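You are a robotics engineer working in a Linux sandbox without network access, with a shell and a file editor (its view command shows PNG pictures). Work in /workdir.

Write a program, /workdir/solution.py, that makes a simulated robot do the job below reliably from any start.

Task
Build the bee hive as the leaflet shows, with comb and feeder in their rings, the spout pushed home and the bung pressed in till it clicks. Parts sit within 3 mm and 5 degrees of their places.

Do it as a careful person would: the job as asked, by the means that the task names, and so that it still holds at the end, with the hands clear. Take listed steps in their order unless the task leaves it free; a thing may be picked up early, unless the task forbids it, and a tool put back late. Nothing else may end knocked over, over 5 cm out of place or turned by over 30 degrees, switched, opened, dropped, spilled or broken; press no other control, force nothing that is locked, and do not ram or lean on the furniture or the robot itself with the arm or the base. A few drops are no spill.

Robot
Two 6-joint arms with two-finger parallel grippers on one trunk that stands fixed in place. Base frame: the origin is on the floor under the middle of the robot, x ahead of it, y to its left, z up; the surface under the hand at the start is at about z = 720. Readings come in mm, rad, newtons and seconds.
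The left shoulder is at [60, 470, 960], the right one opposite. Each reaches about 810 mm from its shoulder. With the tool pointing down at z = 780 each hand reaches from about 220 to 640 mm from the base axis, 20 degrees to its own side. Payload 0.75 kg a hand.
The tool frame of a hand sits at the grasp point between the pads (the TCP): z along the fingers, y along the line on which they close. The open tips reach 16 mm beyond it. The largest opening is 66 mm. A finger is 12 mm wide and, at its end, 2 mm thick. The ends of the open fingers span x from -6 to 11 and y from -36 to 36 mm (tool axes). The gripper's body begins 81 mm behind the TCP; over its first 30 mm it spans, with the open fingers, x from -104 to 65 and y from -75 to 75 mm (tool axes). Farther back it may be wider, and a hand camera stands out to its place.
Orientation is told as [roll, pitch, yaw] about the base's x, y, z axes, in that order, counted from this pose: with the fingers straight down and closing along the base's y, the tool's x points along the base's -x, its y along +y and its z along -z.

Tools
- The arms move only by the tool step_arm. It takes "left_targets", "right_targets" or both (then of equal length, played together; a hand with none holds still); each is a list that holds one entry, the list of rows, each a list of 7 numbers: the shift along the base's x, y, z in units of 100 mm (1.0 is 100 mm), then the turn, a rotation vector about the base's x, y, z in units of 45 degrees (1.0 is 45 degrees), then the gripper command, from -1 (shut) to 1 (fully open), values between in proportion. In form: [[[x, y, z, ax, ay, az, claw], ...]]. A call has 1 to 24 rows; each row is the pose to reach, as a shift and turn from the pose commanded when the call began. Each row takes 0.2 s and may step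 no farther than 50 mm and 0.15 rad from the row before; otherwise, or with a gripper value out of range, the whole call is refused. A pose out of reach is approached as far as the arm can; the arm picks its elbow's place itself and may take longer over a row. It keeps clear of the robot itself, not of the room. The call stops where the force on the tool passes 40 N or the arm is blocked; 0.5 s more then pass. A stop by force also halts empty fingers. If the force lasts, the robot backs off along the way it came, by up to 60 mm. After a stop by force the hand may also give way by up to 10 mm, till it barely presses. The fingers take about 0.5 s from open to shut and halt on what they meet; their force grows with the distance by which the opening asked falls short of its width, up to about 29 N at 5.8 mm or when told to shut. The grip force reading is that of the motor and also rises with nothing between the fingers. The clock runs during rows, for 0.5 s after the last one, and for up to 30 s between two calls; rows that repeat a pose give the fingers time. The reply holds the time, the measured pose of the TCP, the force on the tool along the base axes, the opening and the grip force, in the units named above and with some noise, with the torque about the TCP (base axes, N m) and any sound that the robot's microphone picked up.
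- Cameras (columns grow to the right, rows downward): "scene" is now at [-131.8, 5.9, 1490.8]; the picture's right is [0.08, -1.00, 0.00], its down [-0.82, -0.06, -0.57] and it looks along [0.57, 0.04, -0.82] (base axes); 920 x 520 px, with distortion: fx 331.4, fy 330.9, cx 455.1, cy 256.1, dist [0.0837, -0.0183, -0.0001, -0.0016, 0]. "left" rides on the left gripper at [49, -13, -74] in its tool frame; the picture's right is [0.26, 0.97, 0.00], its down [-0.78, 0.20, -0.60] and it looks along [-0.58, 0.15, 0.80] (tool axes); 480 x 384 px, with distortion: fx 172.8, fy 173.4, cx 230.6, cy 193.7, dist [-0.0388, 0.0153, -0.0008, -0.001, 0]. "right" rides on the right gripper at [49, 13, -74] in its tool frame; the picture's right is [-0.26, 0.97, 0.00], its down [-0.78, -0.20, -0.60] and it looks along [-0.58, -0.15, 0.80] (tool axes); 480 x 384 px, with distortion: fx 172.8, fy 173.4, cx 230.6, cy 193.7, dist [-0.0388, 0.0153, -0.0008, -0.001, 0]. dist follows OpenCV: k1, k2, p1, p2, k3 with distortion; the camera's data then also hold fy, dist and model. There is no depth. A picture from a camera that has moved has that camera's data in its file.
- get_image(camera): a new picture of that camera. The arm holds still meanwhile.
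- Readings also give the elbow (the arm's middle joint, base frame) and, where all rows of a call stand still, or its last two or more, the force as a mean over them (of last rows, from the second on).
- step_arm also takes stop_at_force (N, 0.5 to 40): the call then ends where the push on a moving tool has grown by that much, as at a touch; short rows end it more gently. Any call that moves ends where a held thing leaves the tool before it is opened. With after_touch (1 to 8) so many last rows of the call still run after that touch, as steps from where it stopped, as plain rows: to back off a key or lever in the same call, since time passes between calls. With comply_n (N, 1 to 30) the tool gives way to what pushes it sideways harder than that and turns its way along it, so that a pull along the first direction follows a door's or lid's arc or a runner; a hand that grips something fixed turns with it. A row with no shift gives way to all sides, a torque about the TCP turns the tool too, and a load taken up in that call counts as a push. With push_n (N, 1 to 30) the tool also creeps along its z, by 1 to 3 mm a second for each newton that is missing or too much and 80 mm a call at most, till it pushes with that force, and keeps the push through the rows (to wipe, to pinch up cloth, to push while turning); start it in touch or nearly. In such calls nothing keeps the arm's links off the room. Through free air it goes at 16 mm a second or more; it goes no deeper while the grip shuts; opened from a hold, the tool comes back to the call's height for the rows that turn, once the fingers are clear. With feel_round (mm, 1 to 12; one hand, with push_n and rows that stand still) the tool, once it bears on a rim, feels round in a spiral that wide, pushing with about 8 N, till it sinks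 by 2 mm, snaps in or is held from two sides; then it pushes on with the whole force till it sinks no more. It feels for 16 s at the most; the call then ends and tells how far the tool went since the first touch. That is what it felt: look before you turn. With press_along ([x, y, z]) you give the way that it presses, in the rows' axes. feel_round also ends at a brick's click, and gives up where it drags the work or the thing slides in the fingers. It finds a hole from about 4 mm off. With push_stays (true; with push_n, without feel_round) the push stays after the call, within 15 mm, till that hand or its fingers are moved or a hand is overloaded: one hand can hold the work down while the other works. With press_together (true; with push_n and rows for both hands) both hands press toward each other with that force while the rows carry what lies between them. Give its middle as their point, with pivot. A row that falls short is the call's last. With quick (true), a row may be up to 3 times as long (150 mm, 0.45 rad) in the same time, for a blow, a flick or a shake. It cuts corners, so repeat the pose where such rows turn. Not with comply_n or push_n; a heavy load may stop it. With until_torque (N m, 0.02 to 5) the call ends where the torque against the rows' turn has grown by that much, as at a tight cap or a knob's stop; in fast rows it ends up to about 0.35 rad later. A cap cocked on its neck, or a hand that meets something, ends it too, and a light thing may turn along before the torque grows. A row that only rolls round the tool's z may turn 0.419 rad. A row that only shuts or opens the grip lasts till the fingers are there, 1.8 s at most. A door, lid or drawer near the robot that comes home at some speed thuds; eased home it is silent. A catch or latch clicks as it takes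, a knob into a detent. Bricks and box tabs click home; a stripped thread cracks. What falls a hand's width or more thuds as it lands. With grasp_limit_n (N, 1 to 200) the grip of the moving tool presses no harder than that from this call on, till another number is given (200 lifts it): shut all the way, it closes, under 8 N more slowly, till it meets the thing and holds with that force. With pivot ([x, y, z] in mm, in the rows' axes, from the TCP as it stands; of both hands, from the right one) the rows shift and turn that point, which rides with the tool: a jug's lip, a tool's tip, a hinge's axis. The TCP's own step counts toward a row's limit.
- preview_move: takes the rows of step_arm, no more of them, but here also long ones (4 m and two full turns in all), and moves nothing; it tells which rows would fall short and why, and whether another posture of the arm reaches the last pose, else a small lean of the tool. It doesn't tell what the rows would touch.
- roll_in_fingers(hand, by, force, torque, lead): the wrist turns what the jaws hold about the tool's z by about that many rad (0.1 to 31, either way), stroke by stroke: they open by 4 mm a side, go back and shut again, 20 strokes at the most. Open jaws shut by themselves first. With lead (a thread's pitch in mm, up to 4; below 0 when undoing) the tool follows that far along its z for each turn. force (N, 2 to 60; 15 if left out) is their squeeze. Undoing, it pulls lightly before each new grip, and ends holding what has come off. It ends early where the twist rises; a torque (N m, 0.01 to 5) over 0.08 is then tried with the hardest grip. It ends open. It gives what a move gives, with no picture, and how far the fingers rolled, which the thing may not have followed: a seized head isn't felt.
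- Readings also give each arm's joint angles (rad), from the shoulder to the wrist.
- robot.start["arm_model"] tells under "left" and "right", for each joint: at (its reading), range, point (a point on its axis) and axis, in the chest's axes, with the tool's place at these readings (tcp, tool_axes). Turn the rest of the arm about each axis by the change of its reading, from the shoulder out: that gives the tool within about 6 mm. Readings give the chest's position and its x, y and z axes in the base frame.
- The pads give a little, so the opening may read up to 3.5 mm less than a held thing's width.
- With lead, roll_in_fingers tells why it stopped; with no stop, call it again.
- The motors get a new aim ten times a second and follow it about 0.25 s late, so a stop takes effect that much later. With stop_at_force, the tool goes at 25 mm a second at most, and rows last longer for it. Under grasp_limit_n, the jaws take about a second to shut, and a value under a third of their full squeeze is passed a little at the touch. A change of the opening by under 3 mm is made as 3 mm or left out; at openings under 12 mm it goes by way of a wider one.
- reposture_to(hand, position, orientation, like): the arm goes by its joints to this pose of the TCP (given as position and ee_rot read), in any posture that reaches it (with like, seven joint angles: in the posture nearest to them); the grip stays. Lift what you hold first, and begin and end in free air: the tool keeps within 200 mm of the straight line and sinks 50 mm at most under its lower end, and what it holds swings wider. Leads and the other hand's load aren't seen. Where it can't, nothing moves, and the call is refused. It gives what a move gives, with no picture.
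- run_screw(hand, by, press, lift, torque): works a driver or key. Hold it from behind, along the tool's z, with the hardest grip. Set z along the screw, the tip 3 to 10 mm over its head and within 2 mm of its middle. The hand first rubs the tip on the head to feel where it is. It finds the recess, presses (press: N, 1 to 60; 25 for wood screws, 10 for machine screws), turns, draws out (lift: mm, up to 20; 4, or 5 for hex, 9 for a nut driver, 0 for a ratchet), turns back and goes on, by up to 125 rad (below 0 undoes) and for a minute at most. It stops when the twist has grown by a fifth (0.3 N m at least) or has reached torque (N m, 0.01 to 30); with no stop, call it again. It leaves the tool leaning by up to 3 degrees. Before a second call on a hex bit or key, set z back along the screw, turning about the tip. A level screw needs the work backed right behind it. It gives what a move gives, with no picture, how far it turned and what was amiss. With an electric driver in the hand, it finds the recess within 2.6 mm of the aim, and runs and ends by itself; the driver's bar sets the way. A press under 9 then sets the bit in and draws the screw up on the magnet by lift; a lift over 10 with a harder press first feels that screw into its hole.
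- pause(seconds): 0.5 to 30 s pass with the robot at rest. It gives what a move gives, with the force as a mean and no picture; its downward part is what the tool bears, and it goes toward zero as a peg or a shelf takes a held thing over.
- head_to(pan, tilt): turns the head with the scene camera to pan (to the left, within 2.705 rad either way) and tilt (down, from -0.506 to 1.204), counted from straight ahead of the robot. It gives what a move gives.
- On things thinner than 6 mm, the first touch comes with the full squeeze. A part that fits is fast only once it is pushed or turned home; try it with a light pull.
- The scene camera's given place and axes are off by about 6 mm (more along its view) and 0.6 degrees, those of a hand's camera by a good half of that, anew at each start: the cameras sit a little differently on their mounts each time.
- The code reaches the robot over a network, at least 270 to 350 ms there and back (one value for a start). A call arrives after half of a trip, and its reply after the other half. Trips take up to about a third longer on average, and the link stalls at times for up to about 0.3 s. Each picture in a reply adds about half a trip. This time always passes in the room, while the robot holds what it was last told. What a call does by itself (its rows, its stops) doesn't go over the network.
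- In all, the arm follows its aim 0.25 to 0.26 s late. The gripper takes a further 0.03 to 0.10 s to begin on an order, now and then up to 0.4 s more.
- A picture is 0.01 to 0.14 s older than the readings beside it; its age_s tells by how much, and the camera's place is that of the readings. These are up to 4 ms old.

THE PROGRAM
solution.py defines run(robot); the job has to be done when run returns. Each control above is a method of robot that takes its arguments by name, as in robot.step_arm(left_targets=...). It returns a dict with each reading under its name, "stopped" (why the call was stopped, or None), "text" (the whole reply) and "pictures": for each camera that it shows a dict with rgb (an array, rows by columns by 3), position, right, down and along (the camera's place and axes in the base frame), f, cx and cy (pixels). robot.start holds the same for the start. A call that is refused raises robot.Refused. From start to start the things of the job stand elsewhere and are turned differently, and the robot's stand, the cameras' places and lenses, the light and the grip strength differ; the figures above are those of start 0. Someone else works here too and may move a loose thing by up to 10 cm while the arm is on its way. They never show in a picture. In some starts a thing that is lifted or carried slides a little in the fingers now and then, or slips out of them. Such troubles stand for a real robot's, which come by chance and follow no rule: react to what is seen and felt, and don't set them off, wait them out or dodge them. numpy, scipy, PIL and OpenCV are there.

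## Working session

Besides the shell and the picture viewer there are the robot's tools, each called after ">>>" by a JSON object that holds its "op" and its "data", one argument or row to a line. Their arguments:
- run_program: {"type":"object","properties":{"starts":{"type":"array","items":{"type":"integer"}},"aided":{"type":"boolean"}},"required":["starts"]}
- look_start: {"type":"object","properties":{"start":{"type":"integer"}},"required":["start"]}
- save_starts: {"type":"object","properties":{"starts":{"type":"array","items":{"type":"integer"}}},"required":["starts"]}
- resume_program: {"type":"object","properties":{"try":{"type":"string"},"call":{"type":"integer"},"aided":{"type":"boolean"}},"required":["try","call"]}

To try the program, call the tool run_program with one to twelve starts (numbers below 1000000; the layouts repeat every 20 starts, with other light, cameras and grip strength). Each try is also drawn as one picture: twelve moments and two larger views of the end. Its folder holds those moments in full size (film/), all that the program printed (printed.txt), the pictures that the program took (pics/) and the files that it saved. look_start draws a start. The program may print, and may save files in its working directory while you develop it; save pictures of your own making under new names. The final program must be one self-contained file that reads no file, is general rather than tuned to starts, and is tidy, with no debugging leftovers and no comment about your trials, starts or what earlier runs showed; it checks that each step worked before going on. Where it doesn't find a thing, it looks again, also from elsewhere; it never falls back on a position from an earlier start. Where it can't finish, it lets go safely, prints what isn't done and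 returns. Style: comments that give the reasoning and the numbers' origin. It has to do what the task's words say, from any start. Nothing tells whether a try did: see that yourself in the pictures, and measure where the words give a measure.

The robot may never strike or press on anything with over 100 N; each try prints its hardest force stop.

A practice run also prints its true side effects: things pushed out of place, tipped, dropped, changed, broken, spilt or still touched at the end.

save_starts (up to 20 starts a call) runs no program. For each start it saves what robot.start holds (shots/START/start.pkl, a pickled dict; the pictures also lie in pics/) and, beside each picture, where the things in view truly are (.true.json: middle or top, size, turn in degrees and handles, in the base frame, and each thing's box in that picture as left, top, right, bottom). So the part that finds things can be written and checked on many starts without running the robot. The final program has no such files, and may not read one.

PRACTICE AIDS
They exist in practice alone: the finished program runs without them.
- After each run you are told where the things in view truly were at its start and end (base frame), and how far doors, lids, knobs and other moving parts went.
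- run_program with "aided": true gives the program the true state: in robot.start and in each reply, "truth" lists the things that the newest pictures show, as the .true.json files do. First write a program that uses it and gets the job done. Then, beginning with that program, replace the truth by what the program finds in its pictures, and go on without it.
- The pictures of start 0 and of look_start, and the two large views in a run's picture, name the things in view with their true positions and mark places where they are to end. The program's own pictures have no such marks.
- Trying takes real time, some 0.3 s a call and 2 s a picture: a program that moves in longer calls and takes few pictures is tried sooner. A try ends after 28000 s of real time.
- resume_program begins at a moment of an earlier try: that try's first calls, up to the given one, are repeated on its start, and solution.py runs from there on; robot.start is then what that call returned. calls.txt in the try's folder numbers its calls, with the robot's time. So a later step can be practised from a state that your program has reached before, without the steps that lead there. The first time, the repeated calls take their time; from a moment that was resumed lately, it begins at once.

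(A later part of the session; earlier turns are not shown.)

```bash
cd /workdir; sed -n 420,850p src/g_job.py
```

```text
        world, shape = self.world, SHAPES['floor']
        here, middle = world.pose('floor'), shift(*shape.centre)
        A, B = here @ middle, goal @ middle
        way, angle = B[:3, 3] - A[:3, 3], wrap(heading(B[:3, 0]) - heading(A[:3, 0]))
        solids = Solids(world.groups(('floor', *SIDES)))
        skin = np.vstack([box_edges(solid, 12)[:, :3] for solid in shape.solids[-2:]])
        turns = [angle * share for share in (1, 0.75, 0.5, 0.3, 0.15, 0)]
        turns += [-np.sign(angle) * step for step in (90, 60, 30)] if abs(angle) > 120 else []
        courses = []
        for share, degrees in itertools.product((1, 0.5, 0), turns):
            left = (1 - share) * norm(way) + min(abs(wrap(angle - degrees)), 170) * 0.9
            course = [shift(*share * way * min(1, 1.5 * s)) @ A @ turn(Z, degrees * s) @ inv(middle)
                      for s in np.linspace(0, 1, 13)]
            rooms = [solids.distance(apply(T, skin)).min() for T in course]
            if (share or degrees) and min(rooms) > min(5, rooms[0] - 0.5):
                courses.append((left, course))
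        starts = [(side, G) for side, G in itertools.product(SIDES, grasps('floor')[0])
                  if strain(inverse(side, here @ G @ shift(0, 0, -55))) < np.inf]
        for _, course in sorted(courses, key=first):
            options = []
            for side, G in starts:
                path = [inverse(side, T @ G) for T in course[::2]]
                cost = max(map(strain, path))
                if cost < 2 and np.abs(np.diff(path, axis=0)).max() < 0.9:
                    options.append((cost + 4 * (1 + G[2, 2]), side, G, path))
            for _, side, G, path in sorted(options, key=first)[:40]:
                if self.clearance(side, path, self.obstacles(side, ['floor', *SIDES]), FULL_OPENING) > 10:
                    return side, G, course
        raise Setback('no way to move the floor')

    def lay_floor(self):
        """Drags the floor to the site by its ring, in as many grasps as the turn takes."""
        world, goal = self.world, self.site()
        for _ in range(6):
            self.make_sure_of('floor')
            offset, degrees = miss('floor', world.pose('floor'), goal)
            if norm(offset) < 15 and degrees < 8:
                return
            side, G, course = self.plan_drag(goal)
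            # The ring is only 4 mm narrower than the open fingers, and 5 mm high.
            T = self.reach(side, 'floor', G, FULL_OPENING, near=10, tolerance=0.8)
            self.slide(side, shift(0, 0, -1.5) @ T, 4, free=False)
            self.shut(side, 'floor', grasps('floor')[1])
            world.attach('floor', side, spread(1, 1))
            poses = [T @ G for T in course]
            self.drive(side, [q for A, B in zip(poses, poses[1:]) for q in straight(side, A, B, 25)], False, 1)
            self.grip(side, FULL_OPENING)
            world.attach('floor', None, spread(3, (2, 2, 8)))
            world.stand('floor')
            self.inspected.discard('floor')
            self.lift(side, 40)
            self.inspect('floor', side)
        raise Setback('the floor does not get to its place')

    # -- building

    def watch(self, side, name, goal, tools):
        """Puts this hand's camera where it sees the part go in, clear of the other's poses."""
        world, worker, width = self.world, other_side(side), grasps(name)[1]
        more = [group for T in tools for group in arm_solids(worker, inverse(worker, T), width + 12)]
        more += [(goal @ shift(0, 0, z), SHAPES[name].solids) for z in (0, 45)]
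        screen = Solids(more[:3] + world.groups((name, *SIDES)))
        skin, mount = apply(goal @ shift(0, 0, 5), SHAPES[name].skin[::3]), world.local[f'{side} camera']

        def cost(q, _):
            return 2 * screen.hide(skin, (forward(side, q) @ mount)[:3, 3]).mean()

        q = self.viewpoint(side, apply(goal, SHAPES[name].centre),
                           np.array([130, 160, 200, 240]) + SHAPES[name].radius, AROUND,
                           (50, 60, 40) if name == 'feeder' else (30, 40, 20), cost, more)
        if q is None:
            raise NoWay(f'no view of the place for the {name}')
        self.travel(side, q, FULL_OPENING)
        self.find_hive(side)

    def seat(self, name):
        """Where the part belongs, turned as near to how it is as serves equally well."""
        base, T = SEATS[name]
        return nearest(name, self.world.pose(name), self.world.pose(base) @ T)

    def to_go(self, name):
        return (inv(self.seat(name)) @ self.world.pose(name))[:3, 3]

    def sticks(self, name):
        """Whether a push fit may be in its hole, so that a pull would take the hive along."""
        if name not in ('spout', 'bung') or SEATS[name][0] not in self.built:
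            return False
        offset = self.to_go(name)
        return abs(offset[2]) < GUIDE[name] + 2 and norm(offset[:2]) < 6

    def seated(self, name):
        """Whether the estimate has a part in its seat.

        Pegs and rings allow no in-between: a part that is down is in its place, and one
        that misses stands some 5 mm too high. So the limits across can be generous.
        """
        offset, degrees = miss(name, self.world.pose(name), self.seat(name))
        across, angle = (4.5, 7) if SHAPES[name].round else (7, 4.5)
        return abs(offset[2]) < 2.7 and norm(offset[:2]) < across and degrees < angle

    def tool_at(self, name, depth, rise=0):
        """The tool's pose that holds the part so far before its seat."""
        return shift(0, 0, rise) @ self.seat(name) @ shift(0, 0, depth) @ inv(self.world.local[name])

    def fetch(self, name):
        """Brings a part before its seat, with the other hand watching. Gives the carrying hand."""
        world, base, before = self.world, SEATS[name][0], BEFORE[name]
        side, G, goal = self.make_handy(name, alike(name, self.seat(name)), before)
        seat, watcher = inv(world.pose(base)) @ goal, other_side(side)
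        self.pick(side, name, G)
        tools = [goal @ shift(0, 0, z) @ G for z in (0, GUIDE[name], before)]

        def carry():
            self.travel(side, inverse(side, world.pose(base) @ seat @ shift(0, 0, before) @ G))

        try:    # the hive is best seen before the part hides it
            self.watch(watcher, name, goal, tools)
            carry()
        except NoWay:
            self.park(watcher)
            carry()
            self.watch(watcher, name, goal, tools)
        if not self.look_again(side, name) | self.see(side, name):
            raise Setback(f'the {name} is not to be seen in the hand')
        return side

    def touch(self, side, name):
        """Lowers a part 4 mm into its guide. If it stands on top, that presses but lightly."""
        self.slide(side, self.tool_at(name, GUIDE[name] + 5), 4)
        self.see(other_side(side), name)
        self.slide(side, self.tool_at(name, GUIDE[name] - 4), 2, free=False)

    def rub(self, side, name, reach, depth):
        """Strokes a part that stands on the rim of its seat, so that it is bound to come over it."""
        T, strokes = self.tool_at(name, depth), star(reach)
        self.wiggle(side, [T] * len(strokes), self.world.pose(name)[:3, 3], strokes)
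        self.world.slip('floor', reach / 2)

    def look_again(self, side, name):
        """Measures a held part anew, as it may have slid; tells whether the watching hand saw it."""
        self.world.slip(name, 1.5)
        self.world.slip('floor', 1.5)
        return self.see(other_side(side), name)

    def draw_back(self, side, name):
        self.lift(side, GUIDE[name] + 15 - self.to_go(name)[2])
        self.see(side, name)
        self.see(other_side(side), name)

    def lower(self, side, name):
        """Puts a part that fits loosely into its ring or onto its pegs."""
        guide = GUIDE[name]
        for _ in range(5):
            self.touch(side, name)
            for reach in (3, 5):
                if self.to_go(name)[2] > guide - 2.3:
                    self.rub(side, name, reach, guide - 5)
            if self.to_go(name)[2] < guide - 2.3:
                self.slide(side, self.tool_at(name, -1.5), 3, free=False)
                if self.to_go(name)[2] > 1.5:
                    self.rub(side, name, 2, -3)
            self.look_again(side, name)
            if self.seated(name):
                return
            self.draw_back(side, name)
        raise Setback(f'the {name} does not go into its place')

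    def start_spout(self, side):
        """Sets the spout's nose into the entrance, where it sticks.

        It has to come within 0.7 mm, finer than the arm can aim. So it is drawn
        down the wall in a zigzag of 0.6 mm pitch, while the arm's spring bears on it.
        The light hive gives way to a push, so a miss feels like a hit. But if the
        nose is in, the hive follows when the hand draws back.
        """
        world, watcher, heights = self.world, other_side(side), np.linspace(3.6, -1.8, 10).repeat(2)
        for _ in range(5):
            self.slide(side, self.tool_at('spout', SPOUT_SHANK + 4, heights[0]), 4)
            self.see(side, 'spout')
            self.slide(side, self.tool_at('spout', SPOUT_SHANK - 4, heights[0]), 2, free=False)
            across = 2.5 * self.seat('spout')[:3, 1] * (1, 1, 0)
            self.wiggle(side, [self.tool_at('spout', SPOUT_SHANK - 6.5 + 0.7 * height, height) for height in heights],
                        world.pose('spout')[:3, 3], itertools.cycle([across, across, -across, -across]))
            self.slide(side, self.tool_at('spout', SPOUT_SHANK + 3), 2, free=False)
            world.loosen('floor', spread((2, 6, 0), (0, 0, 2)))
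            self.find_hive(watcher)
            if self.to_go('spout')[2] < SPOUT_SHANK + 1:
                self.slide(side, shift(*-4 * self.seat('spout')[:3, 2]) @ world.pose(side), 2, free=False)
                world.loosen('floor', spread((1, 3, 0), (0, 0, 1)))
                self.see_hive(self.picture(watcher))
                return
        raise Setback('the spout does not find the entrance')

    def start_bung(self, side):
        """Sets the bung into its hole, with no more force than the pads are sure to pass on."""
        self.clicked = False
        for _ in range(4):
            self.touch(side, 'bung')
            for reach in (0, 3, 5):
                if reach:
                    self.rub(side, 'bung', reach, BUNG_SHANK - 5)
                for force in (6, 12, 0):
                    self.press(side, self.tool_at('bung', 0), force)
                if self.clicked or self.to_go('bung')[2] < BUNG_SHANK - 4:
                    return
            if self.look_again(side, 'bung') and self.to_go('bung')[2] < BUNG_SHANK - 2:
                return
            self.draw_back(side, 'bung')
        raise Setback('the bung does not find its hole')

    def push_bung(self):
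        """Presses on the bung's head with the shut fingertips, ever harder till it clicks."""
        world = self.world
        top = SEATS['bung'][1][2, 3] + BUNG_H + max(self.to_go('bung')[2], 0)
        choices = [tiptoe((0, 0, top), azimuth, lean) for azimuth in AROUND for lean in LEANS[1:-1]]
        side, G, _ = self.plan('lid', (choices, 0), ignore=['bung'])
        T = self.reach(side, 'lid', G, 0, near=8)
        self.slide(side, shift(0, 0, -2) @ T, 4, free=False)
        for force in range(12, 34, 3):
            # The click comes 2 mm before the end. At a reading of 40 N the robot would stop.
            clicked = self.clicked
            self.press(side, T, force, reach=2 * (force > 12))
            if clicked or self.reply[f'{side}_wrist_force'][2] > 34:
                break
        self.press(side, T, 0)
        self.lift(side, 45)
        self.grip(side, FULL_OPENING)
        if not self.clicked:
            raise Setback('the bung has not clicked')
        world.put('bung', 'lid', SEATS['bung'][1], spread((0.5, 0.5, 1.5), 1))
        self.look_over('bung', [side])

    def look_over(self, name, sides):
        self.world.slip('floor', 1)
        if not any([self.see(side, name) for side in sides]):
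            raise Setback(f'the {name} is not to be seen in its place')

    def release(self, side, name):
        self.let_go(side, name, SEATS[name][0], BEFORE[name] + 5)
        self.look_over(name, (side, other_side(side)))

    def draw_spout(self):
        """Slides the spout back, since the chocks beside it leave no room for a deep grasp."""
        world = self.world
        if self.drawn is not None and norm((world.pose('spout') - self.drawn)[:3, 3]) < 6:
            return
        # The chocks reach up to its axis. The tips rest on them, and pinch lightly.
        ways = [inv(IN_CHOCKS) @ tiptoe((-8, 0, 12), azimuth, lean) for azimuth in (0, 180) for lean in LEANS], 10
        self.make_room('spout', ways)
        side, G, _ = self.plan('spout', ways)
        T = self.reach(side, 'spout', G, 29, near=14, tolerance=0.9)
        self.slide(side, shift(0, 0, -2) @ T, 4, free=False)
        self.shut(side, 'spout', 22, force=10)
        world.attach('spout', side, spread(0.5, 1))
        axis = world.pose('spout')[:3, 2]
        aim = goal = shift(*17 * axis) @ T
        for _ in range(3):      # the tips' friction on the chocks holds the hand back
            self.slide(side, aim, 4, free=False)
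            short = (goal - world.pose(side))[:3, 3] @ axis
            if short < 2.5:
                break
            aim = shift(*short * axis) @ aim
        self.let_go(side, 'spout', None)
        world.loosen('spout', spread(3, 2))
        world.stand('spout')
        self.drawn = world.pose('spout')

    def push_spout(self):
        """Pushes the spout home with one finger while the other backs the wall from inside.

        So the light hive bears no net force and stays where it is.
        """
        world = self.world
        home = HALF - INNER + SPOUT_LENGTH - SPOUT_SHANK
        width = home + max(self.to_go('spout')[2], 0)
        choices = [grasp((0, 6 - INNER - FULL_OPENING / 2, HOLE_Z), azimuth, lean)
                   for azimuth in (0, 180) for lean in LEANS]
        side, G, _ = self.plan('blue frame', (choices, width), ignore=['spout'])
        T = self.reach(side, 'blue frame', G, FULL_OPENING, near=28)
        # The inner finger goes down along the wall, for the outer one to clear the spout.
        inward = world.pose('floor')[:3, 1]
        self.slide(side, shift(*-7 * inward) @ T @ shift(0, 0, -28), 3, free=False)
        self.slide(side, shift(*-7 * inward) @ T, 6, free=False)
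        for span in (width, home):      # the hand keeps midway between the wall and the spout's end
            self.slide(side, shift(*((FULL_OPENING - span) / 2 - 6) * inward) @ T, 2, free=False)
            self.grip(side, 0)
        left = world.opening[side] - home
        if left < -5:
            raise Setback('the spout is not in the entrance')
        world.put('spout', 'blue frame', SEATS['spout'][1] @ shift(0, 0, max(left, 0)), spread((0.5, 0.5, 1.5), 1))
        self.grip(side, min(home + left + 12, FULL_OPENING))
        self.lift(side, 70)
        world.loosen('floor', spread((3, 3, 0), (0, 0, 2)))
        self.look_over('spout', [side])

    def confirm(self, name):
        """Takes in that a part sits in its seat, if what was seen allows it."""
        world, (base, seat) = self.world, SEATS[name]
        if not self.seated(name):
            raise Setback(f'the {name} is not seated')
        world.attach(name, base, spread(0, 0))
        seat = nearest(name, world.local[name], seat)

        def measure():
            T, J = world.relative(base, name)
            return twist(inv(T) @ seat), J

        play = 1.2 if name in ('comb', 'feeder') else 0.5
        world.update(measure, spread((play, play, 0.2), (0.2, 0.2, 90 if SHAPES[name].round else 0.5)))
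        self.built.append(name)

    def place(self, name):
        self.make_sure_of(name)
        if name == 'spout':
            if not self.sticks(name):
                self.draw_spout()
                side = self.fetch(name)
                self.start_spout(side)
                self.release(side, name)
            self.push_spout()
        elif name == 'bung':
            if not self.sticks(name) or self.to_go(name)[2] > BUNG_SHANK - 1.5:
                side = self.fetch(name)
                self.start_bung(side)
                self.release(side, name)
            self.push_bung()
        elif not self.seated(name):
            side = self.fetch(name)
            self.lower(side, name)
            self.release(side, name)
            if name == 'blue frame':    # only its entrance tells whether it faces the right way
                self.park(other_side(side))
                self.inspect(name, side)
        self.confirm(name)

    # -- the whole

    def drop(self, name):
        """Takes in that a part has left the fingers: it lies on the hive or on the table below."""
        world = self.world
        world.attach(name, None, spread(6, 4))
        if SEATS[name][0] in ('floor', *self.built) and norm(self.to_go(name)[:2]) < 15:
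            world.local[name] = self.seat(name) @ shift(0, 0, GUIDE[name] / 2)
        else:
            F = world.footprint(name)
            self.lay_out(name, shift(*F[:2, 3], TABLE_Z + BOARD_H / 2) @ turn(Z, heading(F[:3, 0])) @ world.rest(name))

    def put_back(self, side, name):
        """Sets a held part down where it came from, but rather on the table than on the hive."""
        world, source = self.world, self.source[name]
        if 'frame' in name and 4 < world.opening[side] < 12:       # it hangs by a peg
            pad = apply(inv(world.local[name]), PAD[:3, 3])
            peg = np.sign(pad[0]) * PEG_X, 0, 2 * SHAPES[name].half[2] - PEG_H / 2
            world.put(name, side, world.local[name] @ shift(*pad - peg), spread(3, 8, shift(*peg)))
        self.lift(side, 40)
        with contextlib.suppress(NoWay):
            self.park(other_side(side))
        goals = [source] * (source[2, 3] < TABLE_Z + FLOOR_H)
        for goal in itertools.chain(goals, self.free_places(name, [world.pose('floor')[:3, 3]]), [source]):
            with contextlib.suppress(NoWay):
                return self.set_down(side, name, goal)
        raise Setback(f'no place to set the {name} down')

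    def free_hands(self):
        """After a setback: puts back what is still held, opens the fingers and draws off."""
        world = self.world
        for side in SIDES:
            name = self.held(side)
            if self.asked[side] > 0:
                continue
            self.take(self.robot.pause(seconds=0.5))
            if name in SEATS and world.opening[side] < 4:
                self.drop(name)
            elif name in SEATS and not self.sticks(name):
                self.put_back(side, name)
                continue
            elif name:
                world.attach(name, None, spread(4, 4))
            self.grip(side, min(world.opening[side] + 14, FULL_OPENING))
            self.lift(side, 40)
        for name in set(world.parts()) - {*self.built, *BOARDS}:
            if world.parent[name]:
                world.attach(name, None, spread(4, 4))

    def steps(self):
        """The steps in their order, each with what it is to bring about."""
        return [('finding the parts', self.survey), ('making room', self.clear_site),
                ('the floor', self.lay_floor)] + [
            (f'the {name}', functools.partial(self.place, name)) for name in SEATS]

    def begin(self):
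        self.take(self.robot.head_to(pan=0.0, tilt=0.8))
        for side in SIDES:
            self.world.track(self.picture(side), side)

    def attempt(self, step):
        """Does a step, after a setback from a fresh look; tells whether it got done."""
        for _ in range(ATTEMPTS):
            try:
                self.free_hands()
                self.overview()
                step()
                return True
            except (Setback, self.robot.Refused) as setback:
                print(f'Setback: {setback}')
                self.inspected.clear()
        return False

    def withdraw(self):
        """Leaves with empty hands, as far as the way is clear."""
        for action in [self.free_hands] * 2 + [functools.partial(self.park, side) for side in SIDES]:
            try:
                action()
            except (Setback, self.robot.Refused) as setback:
                print(f'Setback: {setback}')


def run(robot):
    job = Job(robot)
    job.begin()
    steps = job.steps()
    while steps and job.attempt(steps[0][1]):
        steps.pop(0)
    job.withdraw()
    print('Not done: ' + ', '.join(map(first, steps)) if steps else 'The hive is built.')
```

```bash
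cd /workdir; cat src/e_world.py
```

```text
# ---------------------------------------------------------------- the estimate

# The joints read wrong by an offset that stays, chiefly in the wrist (the 2 to 6
# degrees of the robot's data), and by a wobble that changes with posture and load.
OFFSET = np.array([0.6, 0.6, 0.6, 3.0, 3.0, 3.0]) * DEG
WOBBLE = np.array([0.03, 0.04, 0.04, 0.07, 0.07, 0.07]) * DEG
GOOD_SCORE = 0.3        # edges times colour; chance matches stay below 0.25
GOOD_FIT = 0.36         # share of edges met; chance fits on wood grain stay below 0.3


class World:
    """A Kalman filter over a tree of frames: tools, cameras and parts.

    Each frame but the tools has a parent (None is the base), a pose in it, and
    six states for a twist of that pose. A held part hangs on its tool, a built
    one on the floor, so a picture of any of them tells about all that it rides on.
    """

    def __init__(self):
        blocks = [f'{side} {kind}' for side in SIDES for kind in ('offset', 'wobble', 'camera')]
        blocks += ['scene camera', *SHAPES]
        self.slot = {name: slice(6 * i, 6 * i + 6) for i, name in enumerate(blocks)}
        self.P = np.zeros((6 * len(blocks),) * 2)
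        self.parent, self.local, self.errors = {}, {}, {}
        self.q, self.opening = {}, {}
        for side in SIDES:
            for kind, sigma in (('offset', OFFSET), ('wobble', WOBBLE)):
                self.errors[f'{side} {kind}'] = np.zeros(6)
                self.loosen(f'{side} {kind}', np.diag(sigma ** 2))

    def parts(self):
        return [name for name in SHAPES if name in self.local]

    def error(self, side):
        return self.errors[f'{side} offset'] + self.errors[f'{side} wobble']

    def joints(self, side):
        return self.q[side] + self.error(side)

    def read(self, side, q):
        """Takes new joint readings. The wobble is renewed over some 0.3 rad of travel."""
        keep = np.exp(-np.abs(q - self.q.get(side, q)).max() / 0.3)
        self.q[side], name = q, f'{side} wobble'
        self.errors[name] *= keep
        self.P[self.slot[name]] *= keep
        self.P[:, self.slot[name]] *= keep
        self.loosen(name, (1 - keep ** 2) * np.diag(WOBBLE ** 2))

    def locate(self, name):
        """A frame's pose, and its twist about the base's origin by each state."""
        if name is None or name in SIDES:
            T, J = np.eye(4), np.zeros((6, len(self.P)))
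            if name:
                T = forward(name, self.joints(name))
                for kind in ('offset', 'wobble'):
                    J[:, self.slot[f'{name} {kind}']] = jacobian(name, self.joints(name))
            return T, J
        T, J = self.locate(self.parent[name])
        T = T @ self.local[name]
        J[:, self.slot[name]] += adjoint(T)
        return T, J

    def pose(self, name):
        return self.locate(name)[0]

    def relative(self, a, b):
        """The pose of b in a, and the twist of b in its own frame by each state."""
        (A, JA), (B, JB) = self.locate(a), self.locate(b)
        return inv(A) @ B, adjoint(inv(B)) @ (JB - JA)

    def doubt(self, a, b):
        J = self.relative(a, b)[1]
        return J @ self.P @ J.T

    def loosen(self, name, covariance):
        self.P[self.slot[name], self.slot[name]] += covariance

    def put(self, name, parent, T, covariance):
        """Forgets what was known of a frame and starts it anew."""
        self.parent[name], self.local[name] = parent, T
        self.P[self.slot[name]] = self.P[:, self.slot[name]] = 0
        self.loosen(name, covariance)

    def forget(self, name):
        self.local.pop(name, None)
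        self.parent.pop(name, None)

    def attach(self, name, parent, covariance):
        """Hangs a part on another frame, where it is now."""
        A = np.eye(len(self.P))
        self.local[name], A[self.slot[name]] = self.relative(parent, name)
        self.parent[name], self.P = parent, A @ self.P @ A.T
        self.loosen(name, covariance)

    def pinch(self, name, side, G):
        """Hangs a part on a hand that has shut on it, aiming at the grasp G.

        The flat pads centre the part and square it up. How it lies in their plane stays open.
        """
        self.attach(name, side, spread((0.5, 3, 0.5), (3, 1, 3), G @ PAD))
        fixed = [1, 3, 5]

        def measure():
            T, J = self.relative(name, side)
            return twist(inv(T) @ G)[fixed], J[fixed]

        self.update(measure, spread(0.5, (1.2, 0, 0.7))[fixed][:, fixed])

    def slip(self, name, amount):
        """Allows that a part has slid by so many mm: between the pads, or on what it lies on."""
        if self.parent[name] in SIDES:
            slide = spread((1, 0.15, 1), (0.5, 1.2, 0.2), inv(self.local[name]) @ PAD)
        else:
            slide = spread((1, 1, 0), (0, 0, 0.5), inv(self.rest(name)))
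        self.loosen(name, amount ** 2 * slide)

    def update(self, measure, R, gate=np.inf):
        """Takes in measure() = (residual, its Jacobian), unless it is too unlikely."""
        total = np.zeros(len(self.P))
        for _ in range(3):
            residual, H = measure()
            innovation = residual + H @ total
            weight = np.linalg.inv(H @ self.P @ H.T + R)
            if not total.any() and innovation @ weight @ innovation > gate:
                return False
            K = self.P @ H.T @ weight
            step = K @ innovation - total
            total += step
            for name in self.errors:
                self.errors[name] += step[self.slot[name]]
            for name in self.local:
                self.local[name] = self.local[name] @ nudge(step[self.slot[name]])
        A = np.eye(len(self.P)) - K @ H
        self.P = A @ self.P @ A.T + K @ R @ K.T
        return True

    def rest(self, name):
        """The way of resting that a part's pose is nearest to."""
        up = self.pose(name)[2, :3]
        return max(SHAPES[name].rests, key=lambda rest: rest[2, :3] @ up)

    def footprint(self, name):
        return self.pose(name) @ inv(self.rest(name))

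    def area(self):
        """Corners of the table's top as far as the leaflet. The boards lie about its middle."""
        if not all(board in self.local for board in BOARDS):
            return np.array([270.0, -680]), np.array([720.0, 680])
        middle = np.mean([self.pose(board)[:2, 3] for board in BOARDS], 0)
        return middle - (205, 540), middle + (215, 540)

    def ground(self, name, T):
        """The height of the table or board under a part at T, None if it may hang over an edge."""
        if name in BOARDS:
            return TABLE_Z
        points = apply(T, np.vstack([SHAPES[name].centre, SHAPES[name].skin]))
        for board in set(BOARDS) & set(self.local):
            inside = (150, 155) - np.abs(apply(inv(self.pose(board)), points)[:, :2])
            if inside[0].min() > 10:
                return TABLE_Z + BOARD_H
            if inside.min(1).max() > -5:
                return None
        return TABLE_Z

    def aloft(self, name):
        """Whether a part is on something higher than a board."""
        return self.footprint(name)[2, 3] > TABLE_Z + 2 * BOARD_H + 2

    def stand(self, name):
        """Takes in that a loose part stands level on the table or on a board, if it can be so."""
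        if self.aloft(name):
            return
        height, sigma = self.ground(name, self.pose(name)), np.array([0.2, 0.15 * DEG, 0.15 * DEG])
        if height is None:
            height, sigma = TABLE_Z + BOARD_H / 2, np.array([3, 4 * DEG, 4 * DEG])

        def measure():
            F, J = self.footprint(name), self.locate(name)[1]
            rise = np.r_[Z, np.cross(F[:3, 3], Z)] @ J
            return np.r_[height - F[2, 3], np.cross(F[:3, 2], Z)[:2]], np.vstack([rise, J[3:5]])

        self.update(measure, np.diag(sigma ** 2), gate=30)

    def groups(self, leave_out=(), margin=0):
        """Groups for Solids of all parts and arms but the named ones."""
        groups = [(self.pose(name), SHAPES[name].solids)
                  for name in self.parts() if name not in leave_out]
        for side in SIDES:
            if side not in leave_out:
                groups += arm_solids(side, self.joints(side), self.opening[side], margin)
        return groups

    def sight(self, picture, name):
        view = inv(self.pose(f'{picture.camera} camera'))
        # A board lies under the other parts, and a misplaced one would hide their feet.
        groups = self.groups((name, *BOARDS), margin=1.5)
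        blockers = Solids([(view @ T, rows) for T, rows in groups])
        return Sight(picture, SHAPES.get(name, FINGERTIPS), blockers)

    def track(self, picture, name, untwin=False):
        """Fits a part near its expected pose and takes that in; tells whether it could.

        Given a hand's name it fits the open fingertips, which places that hand's camera.
        """
        camera, sight = f'{picture.camera} camera', self.sight(picture, name)
        shape = sight.shape
        T, doubt = self.relative(camera, name)[0], self.doubt(camera, name)
        centre = apply(T, shape.centre)
        about = adjoint(shift(*-shape.centre))
        sigma = np.sqrt((about @ doubt @ about.T).diagonal())
        reach = 3 * sigma[:3].max() * picture.K[0, 0] / norm(centre)
        starts = [T] + (sight.hunt(T, doubt + spread(0.1, 0.1), int(min(reach, 45))) if reach > 3 else [])

        def merit(fit):
            x = twist(inv(T) @ fit[0])
            surprise = x @ np.linalg.solve(doubt + spread(0.5, 0.5), x)
            return fit[3] * min(1, 3 * sight.edges(fit[0])[1]) - 0.002 * surprise

        T, information, pull, met = max((sight.fit(U, 4 * doubt + spread(0.5, 0.5)) for U in starts), key=merit)
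        rows, share = sight.edges(T)
        if len(rows) < 15 or (share < 0.2 and reach > 12):
            return False
        if met < GOOD_FIT + max(0, 4 / len(rows) - 0.06) and sight.match(T, 0)[0] < GOOD_SCORE:
            return False
        if untwin:
            T, information, pull = self.untwin(sight, name, T, information, pull)
        R = np.linalg.inv(information + np.linalg.inv(spread(200, 200)))
        pull = R @ pull

        def measure():
            expected, J = self.relative(camera, name)
            return twist(inv(expected) @ T) + pull, J

        # However many edges there are, blur and shading shift them all by a part of
        # a pixel. That much doubt stays across the view, and in proportion along it.
        bias = (0.15 if picture.camera in SIDES else 0.4) * norm(centre) / picture.K[0, 0]
        # The shape's own errors add to it, and in a partial view no errors cancel.
        bias = np.hypot(bias, shape.blur) / min(1, 2 * share)
        depth = np.r_[T[:3, :3].T @ centre, 0 * Z] * bias / shape.radius
        R += np.outer(depth, depth) + spread(bias, (1 + shape.round) * bias / shape.radius / DEG,
                                             shift(*rows[:, :3].mean(0)))
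        if name in SIDES:       # the fingertips' own outline is known no better than this
            R += spread(0.4, 0.3)
        return self.update(measure, R, gate=35)

    def follow(self, picture, names, slider, amounts):
        """Tracks parts that ride on the slider. While none fits, it allows for ever more of a slide."""
        P = self.P.copy()
        for amount in amounts:
            self.slip(slider, amount)
            if any([self.track(picture, name) for name in names]):
                return True
        self.P = P
        return False

    def untwin(self, sight, name, T, information, pull):
        """Turns a part round if its pegs or its entrance show better that way."""
        shape = SHAPES[name]
        twins = [shift(*shape.centre) @ turn(Z, angle) @ shift(*-shape.centre) for angle in shape.twins]
        support, twin = max(((sight.support(T @ twin), twin) for twin in twins),
                            key=first, default=(-np.inf, None))
        if support < sight.support(T) + 2:
            return T, information, pull
        A = np.eye(len(self.P))
        A[self.slot[name], self.slot[name]] = adjoint(inv(twin))
        self.local[name], self.P = self.local[name] @ twin, A @ self.P @ A.T
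        return sight.fit(T @ twin, spread(3, 3), (2, 1.5))[:3]

    def scan(self, picture, name, rest, height, circles, under=()):
        """Looks for a part resting so at this height, within the circles (middle, radius).

        Gives pairs of a score and a pose, the best first. Only the parts under it may overlap it.
        """
        shape, sight = SHAPES[name], self.sight(picture, name)
        camera = self.pose(f'{picture.camera} camera')
        view, middle = inv(camera), apply(rest, shape.centre)
        taken = [(inv(self.pose(other)), SHAPES[other]) for other in self.parts()
                 if other not in (name, *under) and (other in BOARDS) == (name in BOARDS)]
        low, high = self.area()
        lying = shape.round and abs(rest[2, 2]) < 0.5
        yaws = range(0, 360, 20) if lying else shape.yaws

        def placed(spot, yaw):
            return shift(*spot[:2], height) @ turn(Z, yaw) @ shift(*-middle[:2], 0) @ rest

        def attempt(spot, yaw, reach):
            score, T = sight.match(view @ placed(spot, yaw), reach)
            ray = camera[:3, :3] @ apply(T, shape.centre)
            spot = camera[:3, 3] + ray * (height + middle[2] - camera[2, 3]) / ray[2]
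            gaps = [norm(np.maximum(np.abs(apply(into, spot) - other.centre) - other.half, 0))
                    for into, other in taken]
            free = min(gaps, default=np.inf) > 0.5 * shape.radius
            return score * (free and (low < spot[:2]).all() and (spot[:2] < high).all()), spot, yaw

        # Within a tile of a ninth of the camera's height the perspective hardly
        # changes, so there the part's picture can simply be shifted about.
        tile = max(20, (camera[2, 3] - height) / 9)
        found = []
        for spot in grid(*map(np.arange, low, high + tile / 2, (tile, tile)), [height + middle[2]]):
            if any(norm(spot[:2] - point[:2]) > radius + tile for point, radius in circles):
                continue
            seen = apply(view, spot)
            if not picture.within(picture.pixels(seen)) or seen[2] < 0.5 * norm(seen):
                continue
            reach = int(min(0.65 * tile * picture.K[0, 0] / seen[2], 30))
            if sight.evidence(view @ placed(spot, yaws[0]), reach)[1].max() > 0.25:
                found.append(max((attempt(spot, yaw, reach) for yaw in yaws), key=first))
        found.sort(key=first, reverse=True)
        steps = (-5, -2.5, 0, 2.5, 5) if len(yaws) > 1 else (0,)
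        results = []
        for _, spot, yaw in found[:8]:
            _, spot, yaw = max((attempt(spot, yaw + step, 4) for step in steps), key=first)
            score, spot, yaw = max((attempt(spot, yaw + twin, 1) for twin in (0, *shape.twins)), key=first)
            results.append((score, placed(spot, yaw)))
        return sorted(results, key=first, reverse=True)

    def search(self, picture, name, circles=(), fallen=False):
        """Like scan(), on the table. A fallen part may rest in any way, and on other parts."""
        rests, places = SHAPES[name].rests, [(TABLE_Z + (name not in BOARDS) * BOARD_H / 2, circles)]
        hive = [part for part in self.parts() if part == 'floor' or self.parent[part] not in (None, *SIDES)]
        for other in set(self.parts()) - {name}:
            point = self.pose(other)[:3, 3]
            places += [(point[2] + level, [*circles, (point, 80)], hive if other in hive else [other])
                       for level in SHAPES[other].levels]
        tries = itertools.product(rests, places) if fallen else [(rests[0], places[0])]
        return sorted((found for rest, place in tries for found in self.scan(picture, name, rest, *place)[:2]),
                      key=first, reverse=True)
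```

```bash
cd /workdir; cat src/b_shapes.py; cat dev/mk.py dev/wrap.py dev/mock.sh
```

```text
# ---------------------------------------------------------------- the kit
# Sizes are those of the kit, measured from close-up pictures. A part's origin
# is the middle of its underside; x runs from peg to peg and -y is the front.

HALF, INNER = 62.5, 44.5            # a frame's outer and inner half width
PEG_X, PEG_R, PEG_H = 53.5, 4.0, 11.0
FLOOR_H, LID_H, BOARD_H = 26.0, 16.0, 8.0
HOLE_Z = 22.4                       # the entrance, over the blue frame's underside
SPOUT_SHANK, SPOUT_LENGTH = 16.0, 44.0
BUNG_SHANK, BUNG_H = 12.0, 28.0
IN_CHOCKS = shift(22, 0, 11) @ turn(Y, -90)     # the spout's pose over its footprint


def line(a, b, facing=(0, 0, 0), step=5.0):
    """Rows of (point, tangent, the side from which alone the edge shows)."""
    a, b = np.array(a, float), np.array(b, float)
    n = max(2, round(norm(b - a) / step))
    share = np.linspace(0, 1, n + 2)[1:-1, None]
    return np.c_[a + share * (b - a), np.tile(np.r_[unit(b - a), facing], (n, 1))]


def circle(x, y, z, r, facing=(0, 0, 0)):
    a = np.linspace(0, 2 * np.pi, int(np.clip(3 * r, 10, 30)), endpoint=False)
    return np.c_[x + r * np.cos(a), y + r * np.sin(a), z + 0 * a,
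                 -np.sin(a), np.cos(a), 0 * a, np.tile(facing, (len(a), 1))]


def ring_edges(inner, outer, z0, z1):
    """A low ring: its foot shows outside on the near side, inside on the far side."""
    rows = [circle(0, 0, z1, inner), circle(0, 0, z1, outer)]
    for r, sign in ((inner, -1), (outer, 1)):
        rows.append(circle(0, 0, z0, r))
        rows[-1][:, 6:] = sign * unit(rows[-1][:, :3] * (1, 1, 0)) - 0.3 * Z
    return rows


def moved(T, rows):
    """Moves rows of a point followed by directions."""
    turned = rows[:, 3:].reshape(len(rows), -1, 3) @ T[:3, :3].T
    return np.c_[apply(T, rows[:, :3]), turned.reshape(len(rows), -1)]


def box_edges(solid, step=7.0):
    centre, half = np.array(solid[:3]), np.array(solid[3:6])
    corners = [np.array(c) for c in itertools.product((-1, 1), repeat=3)]
    return np.vstack([line(centre + a * half, centre + b * half, step=step)
                      for a, b in itertools.combinations(corners, 2) if (a != b).sum() == 1])


def grid(xs, ys, zs):
    return np.array(list(itertools.product(xs, ys, zs)), float)


def spots(points, facing):
    """Rows of (point, normal) at which a surface's colour is looked up."""
    return np.c_[points, np.broadcast_to(facing, points.shape)]


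def ring_spots(r, z, facing=None):
    a = np.arange(12) * np.pi / 6
    out = np.c_[np.cos(a), np.sin(a), 0 * a]
    return spots(r * out + z * Z, out if facing is None else facing)


class Shape:
    """What a part fills and what it looks like.

    cones are (x, y, r0, z0, r1, z1): their outlines depend on the viewpoint.
    colours are pairs of a colour's name and spots() of that colour.
    yaws are the turns that a search has to try, twins the further turns after
    which the part looks nearly the same, rests its poses over its footprint (the
    usual one first), levels the heights at which other parts can lie on it, and
    blur the mm by which its edges may differ from these.
    """

    def __init__(self, solids, edges, colours, cones=(), yaws=(0,), twins=(),
                 rests=(np.eye(4),), levels=(), blur=0.25):
        self.solids, self.edges, self.cones = solids, np.vstack(edges), cones
        self.yaws, self.twins, self.rests, self.levels, self.blur = yaws, twins, rests, levels, blur
        self.spots = np.vstack([points for _, points in colours])
        self.spot_colours = np.concatenate(
            [[list(COLOURS).index(name)] * len(points) for name, points in colours])
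        self.body = Solids([(np.eye(4), solids)])
        self.skin = np.vstack([self.edges[::2, :3], self.spots[:, :3]])
        low, high = self.edges[:, :3].min(0), self.edges[:, :3].max(0)
        self.centre, self.half = (low + high) / 2, (high - low) / 2
        self.radius = self.half.max()
        self.round = all(solid[6] for solid in solids)

    def outline(self, eye):
        """Rows of (point, tangent) of the edges that show from the eye."""
        edges = self.edges
        rows = [edges[((eye - edges[:, :3]) * edges[:, 6:]).sum(1) >= 0, :6]]
        for x, y, r0, z0, r1, z1 in self.cones:
            slope = (r1 - r0) / (z1 - z0)
            cos = (r0 + slope * (eye[2] - z0)) / (np.hypot(eye[0] - x, eye[1] - y) + 1e-9)
            if abs(cos) < 1:
                rise = np.linspace(0, z1 - z0, round((z1 - z0) / 3) + 2)[1:-1, None]
                for a in np.arctan2(eye[1] - y, eye[0] - x) + np.arccos(cos) * np.array([-1, 1]):
                    out = np.array([np.cos(a), np.sin(a), 0])
                    along = Z + slope * out
                    rows.append(np.c_[(x, y, z0) + r0 * out + rise * along,
                                      np.tile(unit(along), (len(rise), 1))])
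        rows = np.vstack(rows)
        return rows[~self.body.hide(rows[:, :3], eye)]


def pegs(z):
    """Solids, edges and cones of the two pegs, whose tops are chamfered."""
    xs, neck = (-PEG_X, PEG_X), z + PEG_H - 1.4
    return ([post(x, 0, PEG_R, z, neck) for x in xs] + [post(x, 0, 2.6, neck, z + PEG_H) for x in xs],
            [circle(x, 0, height, PEG_R) for x in xs for height in (z, neck)],
            [(x, 0, PEG_R, z, PEG_R, neck) for x in xs])


def frame_shape(paint, h, inside=()):
    solids, edges, cones = pegs(h)
    solids += [box(s * INNER, s * HALF, -HALF, HALF, 0, h) for s in (-1, 1)]
    solids += [box(-HALF, HALF, s * INNER, s * HALF, 0, h) for s in (-1, 1)]
    edges += list(inside)
    colours = []
    # The paint stops 1.5 mm short of the wood's edges and stands 0.3 mm proud.
    # Where a painted face shows, the paint's rim is the clearer edge, except at
    # a corner that stands against the background.
    x, y, z0, z1 = HALF - 1.2, -HALF - 0.3, 1.4, h - 1.7
    for angle in (0, 90, 180, 270):
        side = [line((-x, y, z1), (x, y, z1), -Y),
                line((-HALF, -HALF, h), (HALF, -HALF, h), Y),
                line((-INNER, -INNER, h), (INNER, -INNER, h))]
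        for s in (-1, 1):
            side += [line((s * x, y, z0), (s * x, y, z1), s * X),
                     line((s * HALF, -HALF, 0), (s * HALF, -HALF, h), -s * X),
                     line((s * 9, y, z0), (s * x, y, z0), -Y)]
        if paint == 'blue' and angle == 0:
            # The entrance lies in a bare patch, 21 wide and 32.4 high.
            side += [line((s * 10.6, y, z0), (s * 10.6, y, 32.4), -Y, 4) for s in (-1, 1)]
            side += [line((-10.6, y, 32.4), (10.6, y, 32.4), -Y, 4),
                     moved(shift(0, -HALF, HOLE_Z) @ turn(X, 90), circle(0, 0, 0, 7.4, Z))]
        T = turn(Z, angle)
        edges.append(moved(T, np.vstack(side)))
        face = grid((-50, -35, -20, 20, 35, 50), [y], (0.3 * h, 0.7 * h))
        colours += [(paint, moved(T, spots(face, -Y))),
                    ('wood', moved(T, spots(grid((-30, 30), [-PEG_X], [h]), Z)))]
    if paint == 'blue':
        return Shape(solids, edges, colours, cones, range(0, 90, 9), (90, 180, 270), levels=[h + 5])
    solids.append(box(-INNER, INNER, -INNER, INNER, 0, 5))
    return Shape(solids, edges, colours, cones, range(0, 90, 9), (90,), levels=[5, h + 5])


def floor_shape():
    """The origin is under the ring; the landing board adds 30 mm in front."""
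    solids, edges, cones = pegs(FLOOR_H)
    plate = box(-HALF, HALF, -HALF - 30, HALF, 14, FLOOR_H)
    solids += [plate, box(-HALF + 6, HALF - 6, -HALF - 25, HALF - 5, 0, 14)]
    edges += [box_edges(plate, 5)] + ring_edges(27, 31, FLOOR_H, FLOOR_H + 5)
    top = grid((-52, -38, 38, 52), (-65, -40, -15, 20, 50), [FLOOR_H])
    return Shape(solids, edges, [('wood', spots(top, Z))], cones, range(0, 180, 9), (180,),
                 levels=[FLOOR_H + 2])


def lid_shape():
    solids = [box(-HALF, HALF, -HALF, HALF, 0, LID_H)]
    solids += [box(-HALF, HALF, s * 41, s * 57.5, LID_H, 31.5) for s in (-1, 1)]
    edges = [box_edges(solid) for solid in solids]
    edges += [circle(0, 0, LID_H, 9.45)] + [circle(x, 0, LID_H, 4.5) for x in (-PEG_X, PEG_X)]
    xs = (-50, -30, 30, 50)
    colours = [('red', spots(grid(xs + (-10, 10), (-49, 49), [31.5]), Z)),
               ('pink', spots(grid(xs, (-18, 18), [LID_H]), Z))]
    return Shape(solids, edges, colours, yaws=range(0, 180, 9), levels=[LID_H])


def round_shape(colour, tiers, extra=(), **more):
    """A turned part from its tiers (r0, z0, r1, z1)."""
    edges = [circle(0, 0, z, r) for r0, z0, r1, z1 in tiers for r, z in ((r0, z0), (r1, z1))]
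    sides = [ring_spots(max(r0, r1), z0 + (z1 - z0) * s)
             for r0, z0, r1, z1 in tiers for s in (0.3, 0.7)]
    top = ring_spots(0.6 * tiers[-1][2], tiers[-1][3], Z)
    return Shape([post(0, 0, (r0 + r1) / 2, z0, z1) for r0, z0, r1, z1 in tiers],
                 edges + list(extra), [(colour, np.vstack(sides + [top]))],
                 [(0, 0, *tier) for tier in tiers], **more)


def board_shape():
    """A parts board. Its rim, along +y, is on the far side from the robot."""
    solids = [box(-150, 150, -155, 155, 0, BOARD_H), box(-150, 150, 147, 155, 0, 30)]
    top = grid((-138, -70, 0, 70, 138), (-143, -70, 0, 60, 115), [BOARD_H])
    return Shape(solids, [box_edges(solid, 16) for solid in solids],
                 [('grey', spots(top, Z))], yaws=range(-105, -74, 5))


def fingertips_shape():
    """The open fingers' outlines in the tool's frame, as the hands' cameras see them."""
    edges, dark = [], []
    for s in (-1, 1):
        a, b = np.array([8.65, s * 33.1, 16.05]), np.array([-1.5, s * 32.9, 15.7])
        edges += [line(a, b, step=1.3), line(a, a + (7.65, s * 14.45, -36), step=3),
                  line(b, b + (-6.25, s * 1.5, -20), step=2.5)]
        dark += [(3.5 + x * (3 + 0.2 * k), s * 33, 14 - k) for x in (-1, 1) for k in (0, 6, 12)]
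    return Shape([box(0, 1, 0, 1, -200, -199)], edges, [('black', spots(np.array(dark), -Z))])


# A tint is (log green/red, log blue/red, log brightness). Each picture is shifted
# till the table has this one, which takes out the light and the camera's cast.
TABLE_TINT = np.array([-0.44, -0.99, 4.61])
# Mean and scatter of each material's hue (degrees), saturation and brightness.
COLOURS = {
    'grey': ((-114.5, 0.5, 4.75), (5, 0.1, 0.35)),
    'wood': ((-111, 0.78, 5.1), (2.5, 0.1, 0.2)),
    'blue': ((68, 0.7, 4.05), (14, 0.25, 0.4)),
    'green': ((-28, 0.43, 3.8), (24, 0.13, 0.35)),
    'yellow': ((-103.8, 1.77, 4.1), (2, 0.25, 0.3)),
    'red': ((-128.8, 1.87, 4.53), (2.5, 0.3, 0.3)),
    'pink': ((-119.3, 1.21, 4.78), (1.5, 0.13, 0.2)),
    'wax': ((-109.7, 1.18, 4.5), (1.5, 0.2, 0.4)),
    'orange': ((-111, 2.1, 3.9), (2.5, 0.35, 0.4)),
    'cork': ((-113.2, 0.92, 4.65), (1.8, 0.14, 0.45)),
    'straw': ((-106.7, 0.85, 4.7), (1.8, 0.14, 0.45)),
    'black': ((0, 0.2, 3.3), (1000, 0.25, 0.6)),
}

HONEY_FRAME = frame_shape('yellow', 40, ring_edges(16.5, 20, 5, 9) + [
    line((-INNER, y, 5), (INNER, y, 5)) for y in (-34.5, 34.5)])
SHAPES = {
    'lid': lid_shape(),
    'blue frame': frame_shape('blue', 60),
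    'green frame': frame_shape('green', 45, [circle(0, 0, 5, 30)]),
    'first yellow frame': HONEY_FRAME,
    'second yellow frame': HONEY_FRAME,
    'floor': floor_shape(),
    'first board': board_shape(),
    'second board': board_shape(),
    # The comb is four rounded discs, and its ring hides the lowest 5 mm.
    'comb': round_shape('wax', [(25, 5, 25, 6), (24, 10, 24, 14), (22, 18, 22, 22), (18, 26, 18, 30)], blur=0.7),
    'feeder': round_shape('orange', [(15, 0, 17, 27.7)], [circle(0, 0, 27.7, 14.9)]),
    # The spout's z runs from its nose to its mouth, and it rests on its side.
    'spout': round_shape('straw', [(6.85, 0, 6.85, SPOUT_SHANK),
                                   (11, SPOUT_SHANK, 11, SPOUT_LENGTH)],
                         [circle(0, 0, SPOUT_LENGTH, 5.7)], yaws=range(0, 360, 20),
                         rests=[IN_CHOCKS]),
    'bung': round_shape('cork', [(9, 0, 9, BUNG_SHANK), (13.8, BUNG_SHANK, 13.8, BUNG_H)]),
}
FINGERTIPS = fingertips_shape()
BOARDS = ('first board', 'second board')


"""mk.py [last step] [run first-step] [exp.py]: builds solution.py with the dev wrapper"""
import sys,glob,pickle,base64,zlib
src=''.join(open(f).read() for f in sorted(glob.glob('/workdir/src/[a-z]_*.py')))
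exp=open('/workdir/dev/'+sys.argv.pop()).read() if sys.argv[-1].endswith('.py') and len(sys.argv)>1 else ''
last=int(sys.argv[1]) if len(sys.argv)>1 else 99; first=0; state=''; call=0
if len(sys.argv)>2:
    first=int(sys.argv[3]); d=glob.glob(f'/workdir/runs/{sys.argv[2]}*')[0]
    e=[e for e in pickle.load(open(d+'/log.pkl','rb')) if e['kind']=='state' and e['step']==first][0]
    state=base64.b64encode(zlib.compress(e['state'])).decode(); call=e['n']; print('resume',d.split('/')[-1],'call',call)
open('/workdir/solution.py','w').write(src+exp+f'\nLAST={last}; FIRST={first}; CALL0={call}; STATE={state!r}\n'+open('/workdir/dev/wrap.py').read())


# ======== development wrapper
import sys, pickle, time, traceback, base64, zlib
np.set_printoptions(precision=2, suppress=True, linewidth=200)
LOG = []; NOTE = []; CALLS = [CALL0]
def note(*a):
    NOTE.append('[%d] ' % CALLS[0] + ' '.join(('%.2f' % x) if isinstance(x, float) else str(x) for x in a))
class Tap:
    def __init__(s, r): s.r = r; s.start = r.start; s.Refused = r.Refused
    def __getattr__(s, k):
        f = getattr(s.r, k)
        def g(**kw):
            rep = f(**kw); CALLS[0] += 1
            LOG.append(dict(kind='call', n=CALLS[0], f=k, kw=kw, rep={a: b for a, b in rep.items() if a != 'pictures'}))
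            if k == 'get_image': LOG[-1]['pic'] = {a: b for a, b in rep['pictures'][kw['camera']].items() if a != 'rgb'}
            for l in rep['text'].split('\n'):
                if any(w in l.lower() for w in ('sound', 'click', 'thud', 'heard', 'microph')): note('SOUND', l[:200])
            if rep.get('stopped'): note('STOPPED', rep['stopped'])
            return rep
        return g
def _spy(cls, name, after):
    f = getattr(cls, name)
    def g(self, *a, **k):
        r = f(self, *a, **k); after(self, r, *a, **k); return r
    setattr(cls, name, g)
_last = {}
_spy(Sight, 'fit', lambda s, r, *a: r[3] >= _last.get('met', 0) and _last.update(met=r[3], T=r[0], share=s.edges(r[0])[1], score=s.match(r[0], 0)[0]))
_upd = World.update
def upd(self, measure, R, gate=np.inf):
    r, H = measure(); _last['chi'] = float(r @ np.linalg.solve(H @ self.P @ H.T + R, r)); _last['r'] = r
    return _upd(self, measure, R, gate)
World.update = upd
_trk = World.track
def trk(self, pic, name, *a):
    _last.clear(); LOG.append(dict(kind='track', n=CALLS[0], name=name, cam=pic.camera, world=pickle.dumps(self.__dict__)))
    ok = _trk(self, pic, name, *a); r = _last.get('r', np.zeros(6)); LOG[-1].update(ok=ok, T=_last.get('T'))
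    note('  track', pic.camera, name, 'ok' if ok else 'FAIL', 'met %.2f sc %.2f sh %.2f chi %.0f' % (_last['met'], _last['score'], _last['share'], _last.get('chi', -1)), 'r', np.round(r[:3], 1), np.round(r[3:] / DEG, 1))
    return ok
World.track = trk
_spy(World, 'search', lambda s, r, pic, name, *a, **k: note('  search', pic.camera, name, [(round(float(x), 2), F[:3, 3].round().tolist(), round(F[2, 2])) for x, F in r[:2]]))
_spy(Rig, 'settle', lambda s, r, side, T, *a, **k: note('  settle', side, r, (s.world.pose(side)[:3, 3] - T[:3, 3]).round(1)))
_spy(Rig, 'grip', lambda s, r, side, *a, **k: note('grip', side, a, s.world.opening[side], s.reply[side + '_gripper_force']))
_spy(Rig, 'press', lambda s, r, side, T, f, **k: note('  press', f, (s.world.pose(side) - T)[:3, 3].round(1), s.reply.get(side + '_mean force')))
_spy(Job, 'plan', lambda s, r, name, *a, **k: note('plan', name, r[0], 'G', r[1][:3, 3].round(), 'z', r[1][:3, 2], 'goal', r[2][:3, 3].round()))
_spy(Job, 'plan_drag', lambda s, r, *a: note('drag', r[0], 'z', r[1][:3, 2], 'to', r[2][-1][:3, 3].round(), heading(r[2][0][:3, 0]), heading(r[2][-1][:3, 0])))
_spy(Job, 'to_go', lambda s, r, name: (NOTE[-1].endswith(str(r.round(1))) or note('  to_go', name, r.round(1))))
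_miss = miss
def miss(name, T, goal):
    r = _miss(name, T, goal); note('  miss', name, r[0].round(1), float(r[1])); return r
_drv = Rig.drive
def drv(self, side, path, *a, **k):
    e = dict(kind='drive', n=CALLS[0], side=side, q0=self.world.q[side].copy(), aim0=self.aim[side].copy(), trim=self.trim[side].copy(), path=path - self.world.error(side), held=self.held(side), free=(a[0] if a else k.get('free', True)))
    try: return _drv(self, side, path, *a, **k)
    finally: e.update(q1=self.world.q[side].copy(), aim1=self.aim[side].copy()); LOG.append(e)
Rig.drive = drv
_cmd = Rig.command
def cmd(self, side, commands, *a, **k):
    e = dict(kind='cmd', n=CALLS[0], side=side, q0=self.world.q[side].copy(), aim=self.aim[side].copy(), trim=self.trim[side].copy(), commands=np.array(commands), held=self.held(side))
    try: return _cmd(self, side, commands, *a, **k)
    finally: e['q1'] = self.world.q[side].copy(); LOG.append(e)
Rig.command = cmd
_sb = Setback.__init__
def sb(self, *a): note('SETBACK', *a); Exception.__init__(self, *a)
Setback.__init__ = sb
_steps = Job.steps
def steps(self):
    out = []
    for i, (nm, f) in enumerate(_steps(self)):
        def g(f=f, i=i):
            if i > LAST: raise KeyboardInterrupt
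            LOG.append(dict(kind='state', n=CALLS[0], step=i, state=pickle.dumps({k: (v.__dict__ if k == 'world' else v) for k, v in self.__dict__.items() if k not in ('robot', 'reply')})))
            note('=== step', i, getattr(f, '__name__', None) or f.args, 't=%.0f cpu=%.0f' % (self.reply['t'], time.process_time())); return f()
        if i >= FIRST: out.append((nm, g))
    return out
Job.steps = steps
if STATE:
    def init(self, robot):
        d = pickle.loads(zlib.decompress(base64.b64decode(STATE))); w = World(); w.__dict__ = d.pop('world'); self.__dict__.update(d); self.world = w; self.robot = robot; self.reply = robot.start
    Job.__init__ = init; Job.begin = lambda s: None
    _ov = Job.overview
    Job.overview = lambda s: _ov(s) if CALLS[0] > CALL0 else None
_run = run
def run(robot):
    t0 = time.time()
    try: _run(Tap(robot))
    except KeyboardInterrupt: pass
    except Exception: note(traceback.format_exc()[-1500:] if not isinstance(sys.exc_info()[1], Setback) else 'END ' + str(sys.exc_info()[1]))
    open('notes.txt', 'w').write('\n'.join(NOTE) + '\n'); pickle.dump(LOG, open('log.pkl', 'wb'))
    print('real %.0f s, cpu %.0f s, calls %d' % (time.time() - t0, time.process_time(), CALLS[0]), '|', NOTE[-1][-300:])
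export OMP_NUM_THREADS=1 OPENBLAS_NUM_THREADS=1; python3 mock.py 0 1 2 3 4 5 6 7 8 9 > o1 2>&1 & sleep 1; python3 mock.py 10 11 12 13 14 15 16 17 18 19 > o2 2>&1; wait; cat o1 o2
```

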